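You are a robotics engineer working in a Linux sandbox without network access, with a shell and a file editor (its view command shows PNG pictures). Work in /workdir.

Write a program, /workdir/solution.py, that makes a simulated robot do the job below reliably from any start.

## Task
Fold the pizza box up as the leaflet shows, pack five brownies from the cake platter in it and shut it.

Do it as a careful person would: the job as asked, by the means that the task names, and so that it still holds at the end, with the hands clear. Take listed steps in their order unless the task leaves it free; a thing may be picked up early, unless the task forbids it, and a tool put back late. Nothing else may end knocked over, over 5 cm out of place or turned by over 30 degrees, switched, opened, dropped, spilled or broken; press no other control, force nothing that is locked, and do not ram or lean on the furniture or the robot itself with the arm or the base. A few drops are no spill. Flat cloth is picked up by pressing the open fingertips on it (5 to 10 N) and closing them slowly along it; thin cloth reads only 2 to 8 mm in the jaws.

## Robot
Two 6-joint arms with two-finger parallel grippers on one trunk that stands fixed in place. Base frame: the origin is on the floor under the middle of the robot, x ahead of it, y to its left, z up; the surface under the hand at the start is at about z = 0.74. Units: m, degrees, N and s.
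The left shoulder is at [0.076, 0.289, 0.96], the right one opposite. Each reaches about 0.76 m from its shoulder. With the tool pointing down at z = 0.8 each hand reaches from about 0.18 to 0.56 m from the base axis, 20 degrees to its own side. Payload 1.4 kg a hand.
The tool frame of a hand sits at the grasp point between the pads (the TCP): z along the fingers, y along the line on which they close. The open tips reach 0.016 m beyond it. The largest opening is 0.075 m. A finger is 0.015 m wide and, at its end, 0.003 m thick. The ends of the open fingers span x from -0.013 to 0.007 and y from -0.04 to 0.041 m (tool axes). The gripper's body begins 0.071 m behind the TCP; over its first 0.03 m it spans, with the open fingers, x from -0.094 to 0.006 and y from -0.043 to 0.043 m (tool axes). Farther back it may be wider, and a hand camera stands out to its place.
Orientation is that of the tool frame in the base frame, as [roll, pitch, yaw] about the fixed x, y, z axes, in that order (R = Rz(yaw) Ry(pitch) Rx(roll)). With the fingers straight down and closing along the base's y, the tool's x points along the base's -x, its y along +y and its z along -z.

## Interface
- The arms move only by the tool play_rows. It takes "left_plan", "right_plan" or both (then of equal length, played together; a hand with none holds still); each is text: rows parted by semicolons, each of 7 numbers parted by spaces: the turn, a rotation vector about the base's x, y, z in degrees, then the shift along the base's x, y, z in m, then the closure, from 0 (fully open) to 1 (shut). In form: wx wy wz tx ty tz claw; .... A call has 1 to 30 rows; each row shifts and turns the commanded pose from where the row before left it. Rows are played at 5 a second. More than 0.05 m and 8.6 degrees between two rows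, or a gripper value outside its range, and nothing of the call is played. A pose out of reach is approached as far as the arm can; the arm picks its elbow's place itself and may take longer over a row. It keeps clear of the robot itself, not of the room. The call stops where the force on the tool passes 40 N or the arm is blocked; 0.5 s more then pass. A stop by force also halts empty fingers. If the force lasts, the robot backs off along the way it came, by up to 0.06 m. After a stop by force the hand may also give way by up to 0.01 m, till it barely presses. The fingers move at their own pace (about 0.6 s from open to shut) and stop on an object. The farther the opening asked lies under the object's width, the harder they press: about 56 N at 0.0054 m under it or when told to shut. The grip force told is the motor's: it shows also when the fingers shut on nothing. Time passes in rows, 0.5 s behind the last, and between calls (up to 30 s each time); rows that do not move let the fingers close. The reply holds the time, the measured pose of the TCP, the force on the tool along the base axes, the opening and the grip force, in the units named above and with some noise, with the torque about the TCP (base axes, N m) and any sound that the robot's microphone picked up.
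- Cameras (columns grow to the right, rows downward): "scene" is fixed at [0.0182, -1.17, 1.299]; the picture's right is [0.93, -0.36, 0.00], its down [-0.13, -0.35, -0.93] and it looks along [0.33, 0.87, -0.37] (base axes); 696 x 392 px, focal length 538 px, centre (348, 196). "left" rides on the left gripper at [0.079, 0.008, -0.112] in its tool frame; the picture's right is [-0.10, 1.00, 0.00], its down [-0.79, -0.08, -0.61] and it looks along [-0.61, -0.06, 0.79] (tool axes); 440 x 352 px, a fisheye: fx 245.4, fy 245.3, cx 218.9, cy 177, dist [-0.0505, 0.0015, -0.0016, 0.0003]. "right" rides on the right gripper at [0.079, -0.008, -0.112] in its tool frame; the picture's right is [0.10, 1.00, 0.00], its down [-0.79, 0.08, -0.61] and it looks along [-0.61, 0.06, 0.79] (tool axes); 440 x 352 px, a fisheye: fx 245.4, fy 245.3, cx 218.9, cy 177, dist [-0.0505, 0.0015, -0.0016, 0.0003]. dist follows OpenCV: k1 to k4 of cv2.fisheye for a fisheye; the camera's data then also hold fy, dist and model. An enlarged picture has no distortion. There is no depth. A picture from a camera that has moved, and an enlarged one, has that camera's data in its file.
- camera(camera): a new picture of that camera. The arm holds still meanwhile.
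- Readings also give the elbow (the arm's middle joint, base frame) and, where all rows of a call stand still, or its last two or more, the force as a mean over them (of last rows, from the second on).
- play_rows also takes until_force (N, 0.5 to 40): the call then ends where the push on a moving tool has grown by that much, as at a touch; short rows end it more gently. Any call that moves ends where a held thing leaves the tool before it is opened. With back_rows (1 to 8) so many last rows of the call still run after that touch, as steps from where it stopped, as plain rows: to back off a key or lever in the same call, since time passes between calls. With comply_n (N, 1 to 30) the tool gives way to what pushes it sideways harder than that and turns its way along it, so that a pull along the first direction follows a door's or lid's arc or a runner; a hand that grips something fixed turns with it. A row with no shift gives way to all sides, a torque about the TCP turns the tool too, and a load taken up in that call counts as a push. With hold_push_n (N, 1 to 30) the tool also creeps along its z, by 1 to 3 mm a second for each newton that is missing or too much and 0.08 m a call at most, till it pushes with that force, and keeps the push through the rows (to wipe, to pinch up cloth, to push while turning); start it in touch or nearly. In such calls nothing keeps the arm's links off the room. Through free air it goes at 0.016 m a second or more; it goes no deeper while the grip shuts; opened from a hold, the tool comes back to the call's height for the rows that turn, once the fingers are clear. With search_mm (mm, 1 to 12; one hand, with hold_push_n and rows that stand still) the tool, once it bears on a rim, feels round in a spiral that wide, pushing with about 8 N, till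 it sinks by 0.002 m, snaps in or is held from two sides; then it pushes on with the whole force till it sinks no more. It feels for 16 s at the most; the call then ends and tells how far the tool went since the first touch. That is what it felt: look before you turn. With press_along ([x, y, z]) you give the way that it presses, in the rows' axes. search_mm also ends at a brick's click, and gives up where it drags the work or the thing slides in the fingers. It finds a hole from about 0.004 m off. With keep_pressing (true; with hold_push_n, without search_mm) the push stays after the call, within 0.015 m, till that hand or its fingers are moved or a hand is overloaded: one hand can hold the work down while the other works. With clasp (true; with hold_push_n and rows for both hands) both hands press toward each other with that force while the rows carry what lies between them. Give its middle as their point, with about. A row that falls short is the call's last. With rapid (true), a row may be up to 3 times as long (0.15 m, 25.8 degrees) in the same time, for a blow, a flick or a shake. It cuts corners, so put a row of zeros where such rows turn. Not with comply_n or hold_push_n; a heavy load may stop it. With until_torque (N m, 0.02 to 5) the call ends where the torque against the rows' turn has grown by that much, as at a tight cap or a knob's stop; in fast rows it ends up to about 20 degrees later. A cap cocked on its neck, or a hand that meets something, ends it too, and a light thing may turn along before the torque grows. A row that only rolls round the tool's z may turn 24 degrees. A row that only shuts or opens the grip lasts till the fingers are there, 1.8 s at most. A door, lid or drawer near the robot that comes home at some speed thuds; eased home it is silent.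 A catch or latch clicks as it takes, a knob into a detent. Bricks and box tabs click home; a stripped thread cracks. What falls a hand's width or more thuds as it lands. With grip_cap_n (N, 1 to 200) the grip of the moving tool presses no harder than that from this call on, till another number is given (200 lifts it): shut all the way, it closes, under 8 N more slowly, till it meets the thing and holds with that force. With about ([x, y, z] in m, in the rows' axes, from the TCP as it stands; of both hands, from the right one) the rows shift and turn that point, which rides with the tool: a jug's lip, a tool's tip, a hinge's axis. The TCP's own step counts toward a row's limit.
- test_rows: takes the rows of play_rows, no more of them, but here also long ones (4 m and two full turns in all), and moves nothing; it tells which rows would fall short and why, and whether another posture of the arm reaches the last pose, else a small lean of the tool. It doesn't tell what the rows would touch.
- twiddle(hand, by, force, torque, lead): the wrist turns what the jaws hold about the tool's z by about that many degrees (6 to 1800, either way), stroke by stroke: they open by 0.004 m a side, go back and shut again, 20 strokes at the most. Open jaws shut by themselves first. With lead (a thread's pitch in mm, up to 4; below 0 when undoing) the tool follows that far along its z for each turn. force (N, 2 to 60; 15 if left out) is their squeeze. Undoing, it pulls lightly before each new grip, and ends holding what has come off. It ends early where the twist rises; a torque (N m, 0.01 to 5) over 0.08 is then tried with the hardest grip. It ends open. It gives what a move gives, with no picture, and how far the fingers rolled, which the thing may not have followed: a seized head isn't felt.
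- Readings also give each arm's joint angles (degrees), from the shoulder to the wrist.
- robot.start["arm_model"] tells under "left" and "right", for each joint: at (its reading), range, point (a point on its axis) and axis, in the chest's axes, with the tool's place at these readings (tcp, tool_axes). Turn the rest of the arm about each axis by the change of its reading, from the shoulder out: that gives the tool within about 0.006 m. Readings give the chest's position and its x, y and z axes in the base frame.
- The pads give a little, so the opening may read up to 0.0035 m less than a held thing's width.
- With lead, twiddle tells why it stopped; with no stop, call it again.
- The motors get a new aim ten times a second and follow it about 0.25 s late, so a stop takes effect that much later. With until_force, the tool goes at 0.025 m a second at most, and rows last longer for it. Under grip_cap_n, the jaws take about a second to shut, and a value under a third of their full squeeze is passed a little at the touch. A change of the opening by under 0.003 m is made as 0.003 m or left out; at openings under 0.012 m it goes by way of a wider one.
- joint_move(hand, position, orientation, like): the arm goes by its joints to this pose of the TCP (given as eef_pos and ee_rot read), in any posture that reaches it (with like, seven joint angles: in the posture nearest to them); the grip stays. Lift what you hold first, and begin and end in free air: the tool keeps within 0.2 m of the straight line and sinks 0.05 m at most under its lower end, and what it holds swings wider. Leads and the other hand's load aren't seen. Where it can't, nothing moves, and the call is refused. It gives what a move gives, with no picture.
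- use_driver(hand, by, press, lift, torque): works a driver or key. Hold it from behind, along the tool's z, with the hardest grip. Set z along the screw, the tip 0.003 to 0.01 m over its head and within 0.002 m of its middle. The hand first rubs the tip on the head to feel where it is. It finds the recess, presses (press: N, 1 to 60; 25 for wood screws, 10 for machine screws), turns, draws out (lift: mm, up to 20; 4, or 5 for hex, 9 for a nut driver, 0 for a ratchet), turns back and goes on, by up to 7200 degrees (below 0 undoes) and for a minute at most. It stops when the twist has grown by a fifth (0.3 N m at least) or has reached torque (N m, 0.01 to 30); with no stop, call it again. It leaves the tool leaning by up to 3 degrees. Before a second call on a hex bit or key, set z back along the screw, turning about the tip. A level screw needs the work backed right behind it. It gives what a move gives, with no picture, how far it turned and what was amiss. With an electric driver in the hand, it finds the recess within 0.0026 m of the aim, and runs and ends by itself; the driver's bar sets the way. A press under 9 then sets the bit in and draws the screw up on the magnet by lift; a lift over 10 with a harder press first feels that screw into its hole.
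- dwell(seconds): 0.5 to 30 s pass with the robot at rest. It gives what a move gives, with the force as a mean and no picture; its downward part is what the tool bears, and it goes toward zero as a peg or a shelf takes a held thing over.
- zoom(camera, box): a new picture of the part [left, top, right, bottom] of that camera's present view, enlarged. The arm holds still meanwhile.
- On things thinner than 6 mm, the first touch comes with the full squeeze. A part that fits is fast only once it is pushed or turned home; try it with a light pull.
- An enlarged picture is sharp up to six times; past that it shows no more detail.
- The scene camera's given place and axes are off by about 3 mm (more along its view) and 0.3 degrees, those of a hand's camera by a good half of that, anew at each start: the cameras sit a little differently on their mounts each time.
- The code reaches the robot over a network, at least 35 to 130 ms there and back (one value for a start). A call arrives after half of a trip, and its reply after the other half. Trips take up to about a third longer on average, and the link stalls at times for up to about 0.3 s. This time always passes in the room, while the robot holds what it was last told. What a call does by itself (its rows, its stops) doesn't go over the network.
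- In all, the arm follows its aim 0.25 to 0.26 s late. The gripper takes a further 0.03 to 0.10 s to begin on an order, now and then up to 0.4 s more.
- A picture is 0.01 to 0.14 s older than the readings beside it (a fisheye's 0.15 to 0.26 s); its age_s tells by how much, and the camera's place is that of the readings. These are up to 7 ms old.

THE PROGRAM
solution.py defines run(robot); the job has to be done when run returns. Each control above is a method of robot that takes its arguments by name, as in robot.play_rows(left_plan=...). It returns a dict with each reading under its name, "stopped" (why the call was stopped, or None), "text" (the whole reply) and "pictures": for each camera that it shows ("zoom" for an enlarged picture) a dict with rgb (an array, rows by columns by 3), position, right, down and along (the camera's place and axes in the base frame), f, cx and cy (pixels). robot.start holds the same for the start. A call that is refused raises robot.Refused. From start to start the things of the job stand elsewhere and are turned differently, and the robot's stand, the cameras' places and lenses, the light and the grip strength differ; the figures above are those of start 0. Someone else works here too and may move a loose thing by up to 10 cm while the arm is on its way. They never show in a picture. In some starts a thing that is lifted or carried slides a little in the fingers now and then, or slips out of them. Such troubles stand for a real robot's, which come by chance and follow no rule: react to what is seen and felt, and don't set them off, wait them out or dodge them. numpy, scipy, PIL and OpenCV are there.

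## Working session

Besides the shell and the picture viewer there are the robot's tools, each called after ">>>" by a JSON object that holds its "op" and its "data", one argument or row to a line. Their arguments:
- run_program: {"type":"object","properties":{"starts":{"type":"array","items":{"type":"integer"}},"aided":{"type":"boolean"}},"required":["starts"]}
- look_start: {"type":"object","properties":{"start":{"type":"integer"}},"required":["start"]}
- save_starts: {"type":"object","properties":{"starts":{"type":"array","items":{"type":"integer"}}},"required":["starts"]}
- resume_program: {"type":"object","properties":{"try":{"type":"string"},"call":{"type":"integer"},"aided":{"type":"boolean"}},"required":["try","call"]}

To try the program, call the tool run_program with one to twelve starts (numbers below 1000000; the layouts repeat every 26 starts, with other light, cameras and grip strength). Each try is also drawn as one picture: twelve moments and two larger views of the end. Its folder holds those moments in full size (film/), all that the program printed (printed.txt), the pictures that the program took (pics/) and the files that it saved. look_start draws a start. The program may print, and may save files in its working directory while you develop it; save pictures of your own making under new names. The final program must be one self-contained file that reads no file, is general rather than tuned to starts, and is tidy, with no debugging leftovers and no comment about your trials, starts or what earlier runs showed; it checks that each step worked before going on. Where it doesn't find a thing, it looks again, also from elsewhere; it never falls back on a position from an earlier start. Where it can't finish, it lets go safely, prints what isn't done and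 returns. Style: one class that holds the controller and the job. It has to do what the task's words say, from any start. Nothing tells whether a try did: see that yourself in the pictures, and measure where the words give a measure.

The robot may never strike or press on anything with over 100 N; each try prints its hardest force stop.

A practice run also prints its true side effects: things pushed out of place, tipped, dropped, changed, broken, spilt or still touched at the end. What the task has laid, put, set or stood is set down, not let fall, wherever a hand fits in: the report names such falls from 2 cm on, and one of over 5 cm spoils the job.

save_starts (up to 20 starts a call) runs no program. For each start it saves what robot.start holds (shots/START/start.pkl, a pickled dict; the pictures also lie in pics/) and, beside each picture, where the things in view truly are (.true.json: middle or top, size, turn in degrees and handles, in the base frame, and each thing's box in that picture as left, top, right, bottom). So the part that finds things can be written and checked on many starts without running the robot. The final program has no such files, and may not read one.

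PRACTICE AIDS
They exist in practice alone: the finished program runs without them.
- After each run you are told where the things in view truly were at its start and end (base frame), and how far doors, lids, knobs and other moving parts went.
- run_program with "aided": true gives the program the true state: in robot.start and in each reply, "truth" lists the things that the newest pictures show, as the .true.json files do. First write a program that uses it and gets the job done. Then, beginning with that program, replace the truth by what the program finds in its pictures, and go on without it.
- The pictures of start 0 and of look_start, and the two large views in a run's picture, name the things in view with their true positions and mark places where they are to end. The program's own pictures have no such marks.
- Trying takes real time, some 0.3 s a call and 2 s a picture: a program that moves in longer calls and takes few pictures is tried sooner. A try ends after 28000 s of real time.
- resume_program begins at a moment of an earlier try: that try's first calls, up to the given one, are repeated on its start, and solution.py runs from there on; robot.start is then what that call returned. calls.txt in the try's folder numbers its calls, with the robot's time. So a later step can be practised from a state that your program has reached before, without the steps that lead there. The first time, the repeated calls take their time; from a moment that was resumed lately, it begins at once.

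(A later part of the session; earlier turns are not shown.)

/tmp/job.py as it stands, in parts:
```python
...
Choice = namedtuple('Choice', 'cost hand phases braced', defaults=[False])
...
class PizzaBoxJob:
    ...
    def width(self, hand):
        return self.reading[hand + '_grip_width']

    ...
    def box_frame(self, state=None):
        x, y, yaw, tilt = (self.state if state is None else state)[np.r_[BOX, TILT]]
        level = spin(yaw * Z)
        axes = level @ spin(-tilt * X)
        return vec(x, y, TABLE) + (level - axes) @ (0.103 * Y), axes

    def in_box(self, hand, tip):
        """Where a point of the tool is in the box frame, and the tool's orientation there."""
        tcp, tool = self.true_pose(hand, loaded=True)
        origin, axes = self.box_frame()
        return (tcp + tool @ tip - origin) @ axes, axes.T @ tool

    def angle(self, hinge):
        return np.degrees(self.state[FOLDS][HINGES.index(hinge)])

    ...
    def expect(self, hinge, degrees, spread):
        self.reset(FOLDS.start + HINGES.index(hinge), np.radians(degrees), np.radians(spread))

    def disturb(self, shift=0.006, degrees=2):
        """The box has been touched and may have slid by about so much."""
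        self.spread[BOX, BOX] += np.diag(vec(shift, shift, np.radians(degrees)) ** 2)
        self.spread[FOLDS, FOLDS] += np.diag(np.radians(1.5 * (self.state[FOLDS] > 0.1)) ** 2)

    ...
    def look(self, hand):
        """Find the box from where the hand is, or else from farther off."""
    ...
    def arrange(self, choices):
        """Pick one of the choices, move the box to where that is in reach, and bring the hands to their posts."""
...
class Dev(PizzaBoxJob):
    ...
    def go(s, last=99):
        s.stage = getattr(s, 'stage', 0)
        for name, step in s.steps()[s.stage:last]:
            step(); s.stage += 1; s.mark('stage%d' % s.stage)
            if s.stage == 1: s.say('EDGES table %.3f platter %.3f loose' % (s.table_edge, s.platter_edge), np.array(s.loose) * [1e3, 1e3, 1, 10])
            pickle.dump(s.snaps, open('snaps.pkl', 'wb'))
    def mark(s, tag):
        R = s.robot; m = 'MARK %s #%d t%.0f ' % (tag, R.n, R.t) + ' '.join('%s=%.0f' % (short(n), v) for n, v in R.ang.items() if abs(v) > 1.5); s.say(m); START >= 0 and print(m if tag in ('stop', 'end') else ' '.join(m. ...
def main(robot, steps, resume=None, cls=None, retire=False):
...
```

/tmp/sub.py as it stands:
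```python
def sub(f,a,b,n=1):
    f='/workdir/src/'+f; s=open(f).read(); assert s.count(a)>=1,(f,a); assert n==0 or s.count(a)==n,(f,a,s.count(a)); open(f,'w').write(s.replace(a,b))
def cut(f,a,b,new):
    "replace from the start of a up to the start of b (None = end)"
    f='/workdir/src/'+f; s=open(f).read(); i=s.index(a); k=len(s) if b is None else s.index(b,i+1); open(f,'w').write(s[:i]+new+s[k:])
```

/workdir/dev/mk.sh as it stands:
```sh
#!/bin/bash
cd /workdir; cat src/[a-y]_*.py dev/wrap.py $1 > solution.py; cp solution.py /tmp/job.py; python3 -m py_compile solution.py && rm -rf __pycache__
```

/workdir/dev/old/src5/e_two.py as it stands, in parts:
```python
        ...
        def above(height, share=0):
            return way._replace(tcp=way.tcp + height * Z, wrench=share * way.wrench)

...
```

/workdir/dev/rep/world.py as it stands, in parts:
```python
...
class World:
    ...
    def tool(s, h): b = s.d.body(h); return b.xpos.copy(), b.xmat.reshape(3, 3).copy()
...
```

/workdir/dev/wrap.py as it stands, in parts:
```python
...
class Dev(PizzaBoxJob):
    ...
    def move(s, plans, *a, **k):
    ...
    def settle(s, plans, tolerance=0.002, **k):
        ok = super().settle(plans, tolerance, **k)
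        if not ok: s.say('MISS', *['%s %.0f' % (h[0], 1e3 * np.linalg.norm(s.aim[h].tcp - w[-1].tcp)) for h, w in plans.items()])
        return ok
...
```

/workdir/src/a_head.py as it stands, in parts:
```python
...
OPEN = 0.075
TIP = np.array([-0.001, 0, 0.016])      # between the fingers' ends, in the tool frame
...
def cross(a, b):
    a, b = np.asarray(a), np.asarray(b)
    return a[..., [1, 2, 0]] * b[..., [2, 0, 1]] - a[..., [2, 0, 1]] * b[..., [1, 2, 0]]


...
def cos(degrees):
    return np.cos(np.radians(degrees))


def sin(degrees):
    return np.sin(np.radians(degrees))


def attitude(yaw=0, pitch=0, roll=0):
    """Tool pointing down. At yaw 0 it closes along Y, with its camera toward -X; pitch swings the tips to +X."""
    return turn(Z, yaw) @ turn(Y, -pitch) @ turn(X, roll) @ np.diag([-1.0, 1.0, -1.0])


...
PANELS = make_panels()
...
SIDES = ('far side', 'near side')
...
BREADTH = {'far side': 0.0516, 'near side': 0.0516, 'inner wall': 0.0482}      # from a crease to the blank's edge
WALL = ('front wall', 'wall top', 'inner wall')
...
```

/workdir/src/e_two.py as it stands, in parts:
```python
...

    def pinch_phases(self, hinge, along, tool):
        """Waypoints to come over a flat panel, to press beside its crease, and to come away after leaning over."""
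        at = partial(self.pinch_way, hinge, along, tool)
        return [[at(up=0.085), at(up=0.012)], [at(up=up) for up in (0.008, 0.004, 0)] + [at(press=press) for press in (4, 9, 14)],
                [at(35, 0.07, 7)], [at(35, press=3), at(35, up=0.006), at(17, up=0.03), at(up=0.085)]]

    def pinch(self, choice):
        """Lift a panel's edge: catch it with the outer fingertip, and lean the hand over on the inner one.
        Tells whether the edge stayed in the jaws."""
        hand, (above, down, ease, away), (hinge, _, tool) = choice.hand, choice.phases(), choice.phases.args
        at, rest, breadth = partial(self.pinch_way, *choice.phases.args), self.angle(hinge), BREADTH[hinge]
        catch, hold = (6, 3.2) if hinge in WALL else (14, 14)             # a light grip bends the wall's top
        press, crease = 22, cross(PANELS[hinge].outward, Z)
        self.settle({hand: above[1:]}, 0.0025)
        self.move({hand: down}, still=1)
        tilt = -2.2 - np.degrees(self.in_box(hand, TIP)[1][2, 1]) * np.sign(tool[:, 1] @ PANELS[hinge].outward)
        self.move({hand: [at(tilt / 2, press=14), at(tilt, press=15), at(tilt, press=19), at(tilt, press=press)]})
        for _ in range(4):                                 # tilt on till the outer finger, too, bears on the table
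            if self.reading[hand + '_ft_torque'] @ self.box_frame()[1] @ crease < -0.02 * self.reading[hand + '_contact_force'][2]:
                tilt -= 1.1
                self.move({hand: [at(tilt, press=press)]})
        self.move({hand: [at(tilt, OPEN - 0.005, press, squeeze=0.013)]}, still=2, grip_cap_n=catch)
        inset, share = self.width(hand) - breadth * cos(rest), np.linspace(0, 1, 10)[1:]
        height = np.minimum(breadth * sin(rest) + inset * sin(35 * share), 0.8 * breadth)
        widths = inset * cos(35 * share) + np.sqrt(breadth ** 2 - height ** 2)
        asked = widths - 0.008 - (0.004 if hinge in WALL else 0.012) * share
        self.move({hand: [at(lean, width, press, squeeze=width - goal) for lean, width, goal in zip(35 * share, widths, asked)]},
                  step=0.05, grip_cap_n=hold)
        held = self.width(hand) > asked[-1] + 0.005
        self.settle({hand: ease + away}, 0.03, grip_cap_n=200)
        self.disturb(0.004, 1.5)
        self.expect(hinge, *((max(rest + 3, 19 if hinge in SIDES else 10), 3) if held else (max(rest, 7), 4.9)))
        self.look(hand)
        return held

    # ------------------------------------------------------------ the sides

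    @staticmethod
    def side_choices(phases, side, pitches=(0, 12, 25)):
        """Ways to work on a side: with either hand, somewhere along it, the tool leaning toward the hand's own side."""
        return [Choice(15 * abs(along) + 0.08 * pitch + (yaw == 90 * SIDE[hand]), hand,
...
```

```bash
cd /workdir; cat src/d_job.py; cat src/z_run.py
```

```text
    # ------------------------------------------------------------ laying the box ready for a step

    def survey(self):
        """Find the blank and the platter, and calibrate both arms on the blank from several sides."""
        first = self.search('right', self.snap('right'))
        self.reset(BOX, first, vec(0.03, 0.03, 0.1))
        for hand in HANDS:
            self.park(OTHER[hand])
            middle = SIDE[hand] * (self.state[BOX][1] - 0.09)
            for x, y, *pose in ((0.28, 0.05, 0.22, 0, -6), (0.33, 0.17, 0.16, -80, 0), (0.36, 0.05, 0.1, 35, 5)):
                self.overhead(hand, x, np.clip(middle + y, 0.03, 0.35), *pose)
                if hand not in self.sighted:
                    self.balance(hand, self.snap(hand))
                picture = self.look(hand)
                self.learn_fingertips(hand, picture)
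                self.note_brownies(hand, picture)
        if len(self.loose) < 3:
            self.seek_brownies()
        if not self.loose:
            raise GiveUp('no brownies are to be seen')
        self.platter_edge = np.median([brownie[0] for brownie in self.loose]) - 0.036
        self.table_edge = self.platter_edge - WORK_DEPTH

    def rim(self):
        """Points on the edges of all panels, in the box frame."""
        turns, shifts = fold_blank(self.state[FOLDS])
        return apply(turns[RIM_PANEL], RIM_POINT) + shifts[RIM_PANEL]

    def obstacles(self):
        return self.rim()[self.rim()[:, 2] > 0.008][::2]

    def room(self, places):
        """How many mm the box would have to spare at these places, toward the platter and the table's edge."""
        rim, (x, _, yaw) = self.rim()[::2], places.T
        far = (np.outer(np.cos(yaw), rim[:, 0]) - np.outer(np.sin(yaw), rim[:, 1]) - 0.008 * (rim[:, 2] > 0.012)).max(1)
        return 1000 * np.minimum(self.platter_edge - far - x + 0.004, x + np.minimum(0.1 * np.sin(yaw), 0) - self.table_edge - 0.035)

    def over_table(self, way):
        """How many mm the fingers keep off the platter and, where they are down on the table, off its edge."""
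        x, _, z = np.moveaxis(way.tcp + TIP[2] * way.tool[..., 2] - TABLE * Z, -1, 0)
        half = (np.asarray(way.width) / 2 + 0.005) * np.abs(way.tool[..., 0, 1])
        return 1000 * np.minimum(self.platter_edge - x - half + 0.5 * np.maximum(z - 0.03, 0), x - half - self.table_edge + (z > 0.008))

    def reach(self, hand, ways, places):
        """The least margin of a hand's waypoints, were the box at each of the places."""
        there = self.carried(stack(ways), places[:, None])
        return np.minimum(self.margin(hand, there), self.over_table(there)).min(1)

    def bench(self):
        """The place of the box (x, y, yaw) where both arms reach all of it."""
        return vec(min(0.376, self.platter_edge - 0.134), 0, 0)

    def places(self, turning=True):
        """Where the box is and where else it might stand, with the effort of getting it there."""
        here = self.state[BOX]
        places = np.array([here, *product(self.bench()[0] + np.arange(-0.096, 0.15, 0.012), np.arange(-0.1, 0.21, 0.05),
                                          np.radians(range(-21, 22, 7)) if turning else here[2:])])
        places = places[(self.room(places) > 0) | np.all(places == here, 1)]
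        effort = np.abs(places - here) @ [15, 10, 2] + np.any(places != here, 1) + 0.2 * np.maximum(12 - self.room(places), 0)
        return places, effort + np.abs(places - self.bench()) @ [70, 45, 25]

    def plan(self, choices, places=None, effort=0):
        """The best of the choices, where the box is or else at one of the places: its score, itself and the place."""
        places, best = self.state[None, BOX].copy() if places is None else places, (-np.inf,)
        for choice in sorted(choices, key=lambda choice: choice.cost):
            if 12 - choice.cost - np.min(effort) > best[0]:
                phases = choice.phases()
                margin = self.reach(choice.hand, phases[0][:1] + [way for phase in phases for way in phase[::-5]], places)
                if choice.braced:
                    margin = np.minimum(margin, self.reach(OTHER[choice.hand], [self.brace_way(OTHER[choice.hand])], places))
                scores = np.minimum(np.minimum(margin, 12), 3 * margin) - choice.cost - effort
                best = max(best, (scores.max(), choice, places[scores.argmax()]), key=lambda entry: entry[0])
        return best

    def arrange(self, choices):
        """Pick one of the choices, move the box to where that is in reach, and bring the hands to their posts."""
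        if not choices[0].braced:
            self.let_go()
        for attempt in range(5):
            score, choice, place = self.plan(choices)
            if score < -4 - 3 * attempt or self.room(place[None])[0] < -6 - 15 * attempt:
                self.let_go()
                self.make_way(choices)
                continue
            self.glide(choice.hand, choice.phases()[0][0])
            self.look(choice.hand)
            if np.linalg.norm((self.state[BOX] - place) * [1, 1, 0.2]) > 0.025:
                self.let_go()
            elif not choice.braced or self.bracing or self.brace(OTHER[choice.hand]):
                return choice
        raise GiveUp('the box cannot be brought to where it can be worked on')

    def make_way(self, choices):
        """Move the box to where one of the choices is in reach: by a side that is up, or else with a finger on it."""
        handles = [side for side in SIDES if self.angle(side) > 40]
        target = self.plan(choices, *self.places(bool(handles)))[2]
        movers = ([choice for side in handles for choice in self.side_choices(self.grip_phases, side)] if handles else
                  [Choice(0.1 * pitch + 20 * np.hypot(*spot), hand, partial(self.drag_phases, vec(*spot, CARD), turn(X, -SIDE[hand] * pitch) @ attitude(pitch=pitch)))
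                   for hand, spot, pitch in product(HANDS, product((0, -0.05, 0.05), (0, -0.06, 0.06)), (0, 12, 24))])
        mover = self.plan([choice._replace(cost=choice.cost + self.strain(choice.hand, choice.phases()[1][-1], target[None])[0])
                           for choice in movers])[1]
        self.glide(mover.hand, mover.phases()[0][0])
        self.look(mover.hand)
        if not handles:
            self.drag(mover, target)
        elif self.grip_side(mover):
            self.take_along(mover.hand, choices)
            self.release(mover.hand)
        self.look(mover.hand)

    def strain(self, hand, way, places):
        """A cost for the places that a hand can barely follow the box to."""
        return 2 * np.maximum(6 - self.reach(hand, [way], places), 0)

    def take_along(self, hand, choices):
        """Slide the box that a hand grips to the best place for one of the choices, and tell which that is."""
        places, effort = self.places()
        _, choice, place = self.plan(choices, places, effort + self.strain(hand, self.aim[hand], places))
        if np.any(place != self.state[BOX]):
            path = np.linspace(self.state[BOX], place, 4)[1:]
            self.move({hand: [self.carried(self.aim[hand], stop) for stop in path]}, step=0.02, still=1)
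            self.state[BOX] = place
            self.disturb(0.004, 2)
        return choice

    def release(self, hand):
        """Open the jaws a little and lift them off the standing panel that they grip."""
        way = self.aim[hand]._replace(width=0.03, wrench=np.zeros(6))
        self.settle({hand: [way, way._replace(tcp=way.tcp - 0.04 * way.tool[:, 2]), lifted(way, 0.085)]}, 0.03)
        self.disturb(0.002, 1)

    def drag_phases(self, spot, tool):
        """Waypoints to come over a spot of the box's floor, and to press on it with the shut fingers."""
        at = partial(self.way, tool=tool, width=0)
        return [[at(spot + up * Z) for up in (0.1, 0.02)],
                [at(spot + up * Z) for up in (0.012, 0.006, 0)] + [at(spot, force=-press * Z) for press in (3, 6, 10)]]

    def drag(self, choice, place):
        """Slide the flat blank to a place with a finger on it."""
        hand, (above, down) = choice.hand, choice.phases()
        self.settle({hand: above}, 0.01)
        self.move({hand: down})
        start, shift = self.true_pose(hand, loaded=True)[0], np.r_[(place - self.state[BOX])[:2], 0]
        pull = 5.5 * shift / (np.linalg.norm(shift) + 0.002) - 10 * Z
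        pulling = down[-1]._replace(wrench=np.r_[pull, cross(down[-1].tool @ TIP, pull)])
        self.move({hand: [pulling, pulling._replace(tcp=pulling.tcp + 1.08 * shift)]}, step=0.014, still=2)
        end = pulling._replace(tcp=self.true_pose(hand, loaded=True)[0], wrench=0.5 * down[-1].wrench)
        self.settle({hand: [end, lifted(end, 0.006), lifted(end, 0.11)._replace(width=OPEN)]}, 0.03)
        self.state[BOX][:2] += (end.tcp - start)[:2]
        self.disturb(0.008, 4)

    def brace_way(self, hand):
        return self.way(vec(-0.015, 0.078 * SIDE[hand], CARD), attitude(roll=-18 * SIDE[hand]), 0, force=-20 * Z)

    def brace(self, hand):
        """Hold the box's floor down with a hand's shut fingers. Tells whether they got there."""
        way = self.brace_way(hand)
        if self.settle({hand: self.over_the_box(hand, lifted(way, 0.02))}, 0.008, step=0.06, by_joints=True):
            self.move({hand: [lifted(way, height) for height in (0.012, 0.006, 0)]
                       + [way._replace(wrench=share * way.wrench) for share in (0.15, 0.35, 0.65, 1)]})
            self.bracing.add(hand)
            self.disturb(0.002, 0.5)
            if self.reading[hand + '_contact_force'][2] < 10:
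                self.let_go()
            self.observe(OTHER[hand], self.snap(OTHER[hand]))
        return hand in self.bracing

    def let_go(self):
        """Lift the hand that holds the box down, if one does."""
        for hand in self.bracing:
            way = self.aim[hand]._replace(tcp=self.true_pose(hand, loaded=True)[0])
            self.settle({hand: [self.aim[hand]._replace(wrench=0.4 * way.wrench), lifted(way, 0.006), lifted(way, 0.1)]}, 0.03)
            self.disturb(0.002, 0.5)
        self.bracing.clear()


def run(robot):
    PizzaBoxJob(robot).run()
```

```bash
cd /workdir; cp -r src /tmp/src_22; cat > /tmp/p.py <<'EOF'
exec(open('/tmp/sub.py').read())
cut('e_two.py','    def pinch_phases(self','    # ------------------------------------------------------------ the sides','''    def pinch_phases(self, hinge, along, tool):
        """Waypoints to come over a flat panel, to press beside its crease, and to come away after leaning over."""
        at, lean = partial(self.pinch_way, hinge, along, tool), PINCH_LEAN[hinge in WALL]
        return [[at(up=0.085), at(up=0.012)], [at(up=up) for up in (0.008, 0.004, 0)] + [at(press=press) for press in (4, 9, 14)],
                [at(lean, 0.07, 7)], [at(lean, press=3), at(lean, up=0.006), at(17, up=0.03), at(up=0.085)]]

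    def catch_edge(self, choice):
        """Press the inner fingertip down, and shut the jaws till the outer one, sliding on the table, meets the panel's edge."""
        hand, (above, down, *_), (hinge, _, tool) = choice.hand, choice.phases(), choice.phases.args
        at, crease = partial(self.pinch_way, *choice.phases.args), cross(PANELS[hinge].outward, Z)
        self.settle({hand: above[1:]}, 0.0025)
        self.move({hand: down}, still=1)
        tilt = -2.2 - np.degrees(self.in_box(hand, TIP)[1][2, 1]) * np.sign(tool[:, 1] @ PANELS[hinge].outward)
        self.move({hand: [at(tilt / 2, press=14), at(tilt, press=15), at(tilt, press=19), at(tilt, press=PINCH_PRESS)]})
        for _ in range(4):                                 # tilt on till the outer finger, too, bears on the table
            if self.reading[hand + '_ft_torque'] @ self.box_frame()[1] @ crease < -0.02 * self.reading[hand + '_contact_force'][2]:
                tilt -= 1.1
                self.move({hand: [at(tilt, press=PINCH_PRESS)]})
        if hinge in WALL:                                  # a light grip moves the outer finger only as that is relieved
            self.move({hand: [at(lean, OPEN - 0.005, PINCH_PRESS, squeeze=0.013) for lean in np.linspace(tilt, tilt + 5, 12)]}, grip_cap_n=5)
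        else:
            self.move({hand: [at(tilt, OPEN - 0.005, PINCH_PRESS, squeeze=0.013)]}, still=2, grip_cap_n=14)
        return self.width(hand) > OPEN - 0.0145

    def pinch(self, choice):
        """Lift a panel's edge: catch it with the outer fingertip, and lean the hand over on the inner one.
        Tells whether the edge stayed in the jaws."""
        hand, away, hinge = choice.hand, choice.phases()[2:], choice.phases.args[0]
        at, rest, breadth = partial(self.pinch_way, *choice.phases.args), self.angle(hinge), BREADTH[hinge]
        held = self.catch_edge(choice) or hinge in SIDES
        if held:
            inset, share = self.width(hand) - breadth * cos(rest), np.linspace(0, 1, 10)[1:]
            leans = PINCH_LEAN[hinge in WALL] * share
            widths = inset * cos(leans) + np.sqrt(breadth ** 2 - np.minimum(breadth * sin(rest) + inset * sin(leans), 0.8 * breadth) ** 2)
            squeezes = 0.008 + (0.008 if hinge in WALL else 0.012) * share
            self.move({hand: [at(lean, width, PINCH_PRESS, squeeze=squeeze) for lean, width, squeeze in zip(leans, widths, squeezes)]},
                      step=0.05, grip_cap_n=3.2 if hinge in WALL else 14)           # a light grip bends the wall's top
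            held = self.width(hand) > widths[-1] - squeezes[-1] + 0.005
        else:
            away = [[at(press=3), at(up=0.006), at(up=0.085)]]
        self.settle({hand: sum(away, [])}, 0.03, grip_cap_n=200)
        self.disturb(0.004, 1.5)
        self.expect(hinge, *((max(rest + 3, 19 if hinge in SIDES else 10), 3) if held else (max(rest, 7 * (hinge in SIDES)), 4.9)))
        self.look(hand)
        return held

''')
sub('a_head.py','COME = ','PINCH_PRESS, PINCH_LEAN = 22, (35, 44)                     # N; degrees, for a side and for the wall\nCOME = ')
EOF
python3 /tmp/p.py; sed -n 212,224p src/a_head.py | cut -c1-200; cat dev/wrap.py | cut -c1-220 | sed -n 1,200p | grep -n "def \|class " ; grep -n "def go" -A14 dev/wrap.py | cut -c1-200; grep -n "def run" -A22 src/i_shut.py | cut -c1-200
```

```text
NAMES = list(PANELS)
HINGES = NAMES[1:]
SIDES = ('far side', 'near side')
EARS = ('far back ear', 'near back ear', 'far front ear', 'near front ear')
BREADTH = {'far side': 0.0516, 'near side': 0.0516, 'inner wall': 0.0482}      # from a crease to the blank's edge
WALL = ('front wall', 'wall top', 'inner wall')
EAR_PUSH = {'back': 164, 'front': 124}                     # how far the ears are pushed; they spring back about half way
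# The roll of the front wall, in steps: a fingertip's y and z, the tool's lean, the opening, the push and the lift that it
# takes, and which finger it is. Lengths are in mm.
PINCH_PRESS, PINCH_LEAN = 22, (35, 44)                     # N; degrees, for a side and for the wall
COME = (222, 60, 40, 0), (220, 10, 40, 0)
HOOK = ((218, 3, 40, 0), (218, 3, 40, 0, 0, -2), (217, 3, 40, 0, 0, -2), (214, 3, 40, 0, 1, -1), (198, 5, 40, 0, 2.5),
        (187, 24, 20, 0, 2.5), (172, 40, -3, 0, 2, -0.5), (154, 54, -15, 0, 2, -0.5), (135, 62, -20, 0, 2, -1),
8:def short(n): return {'front wall':'FW','wall top':'WT','inner wall':'IW','back wall':'BW','lid':'L','flap':'FL'}.get(n) or n[0]+''.join(w[0] for w in n.split()[1:]).upper()
9:def own(n): return n[10:].replace('left', 'far').replace('right', 'near').replace('lid wing', 'wing').replace('lid flap', 'flap')
10:def pad(j):
12:class Spy:
13:    def __init__(s, robot):
16:    def take(s, r):
23:    def __getattr__(s, name):
24:        def f(**k):
27:class Dev(PizzaBoxJob):
29:    def __init__(s, robot, resume=None):
36:    def say(s, *a): print(*a, file=s.out)
37:    def keep(s):
42:    def where(s):
45:    def head(s):
51:    def move(s, plans, *a, **k):
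65:    def rebase(s, *a, **k):
68:    def observe(s, hand, picture):
74:    def plan(s, choices, places=None, *a):
81:    def why(s, hand, way):
86:    def settle(s, plans, tolerance=0.002, **k):
90:    def go(s, last=99):
96:    def mark(s, tag):
98:def main(robot, steps, resume=None, cls=None, retire=False):
90:    def go(s, last=99):
91-        s.stage = getattr(s, 'stage', 0)
92-        for name, step in s.steps()[s.stage:last]:
93-            step(); s.stage += 1; s.mark('stage%d' % s.stage)
94-            if s.stage == 1: s.say('EDGES table %.3f platter %.3f loose' % (s.table_edge, s.platter_edge), np.array(s.loose) * [1e3, 1e3, 1, 10])
95-            pickle.dump(s.snaps, open('snaps.pkl', 'wb'))
96-    def mark(s, tag):
97-        R = s.robot; m = 'MARK %s #%d t%.0f ' % (tag, R.n, R.t) + ' '.join('%s=%.0f' % (short(n), v) for n, v in R.ang.items() if abs(v) > 1.5); s.say(m); START >= 0 and print(m if tag in ('stop', 
98-def main(robot, steps, resume=None, cls=None, retire=False):
99-    j = (cls or Dev)(robot, resume)
100-    try: steps(j)
101-    except GiveUp as e: print('GIVEUP', e); j.say('GIVEUP', e)
102-    except Exception: print(traceback.format_exc()[-700:]); j.say(traceback.format_exc())
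103-    if retire:
104-        try: j.mark('stop'); j.retire()
83:    def run(self):
84-        steps = self.steps()
85-        try:
86-            while steps:
87-                steps[0][1]()
88-                del steps[0]
89-        except (GiveUp, self.robot.Refused) as trouble:
90-            print('Stopped: %s. Not done: %s.' % (trouble, '; '.join(name for name, _ in steps)))
91-        self.retire()
```

```bash
cd /workdir; cat > /tmp/p.py <<'EOF'
exec(open('/tmp/sub.py').read())
l='PINCH_PRESS, PINCH_LEAN = 22, (35, 44)                     # N; degrees, for a side and for the wall\n'
sub('a_head.py',l,''); sub('a_head.py','EAR_PUSH = ',l+'EAR_PUSH = ')
EOF
python3 /tmp/p.py; cat > /tmp/x1.py <<'EOF'
class Exp(Dev):
    def FINGERTIP(s, h): return -s.width(h) / 2 * Y * (h == 'left')
def steps(j):
    j.go(1)
    for k in range(3):
        held = j.pinch(j.arrange([Choice(0, 'left', partial(j.pinch_phases, 'inner wall', -0.022, attitude()))]))
        j.mark('pinch %s' % held)
        if held: break
def run(robot): main(robot, steps, cls=Exp)
EOF
dev/mk.sh /tmp/x1.py
```

```text
(no output)
```

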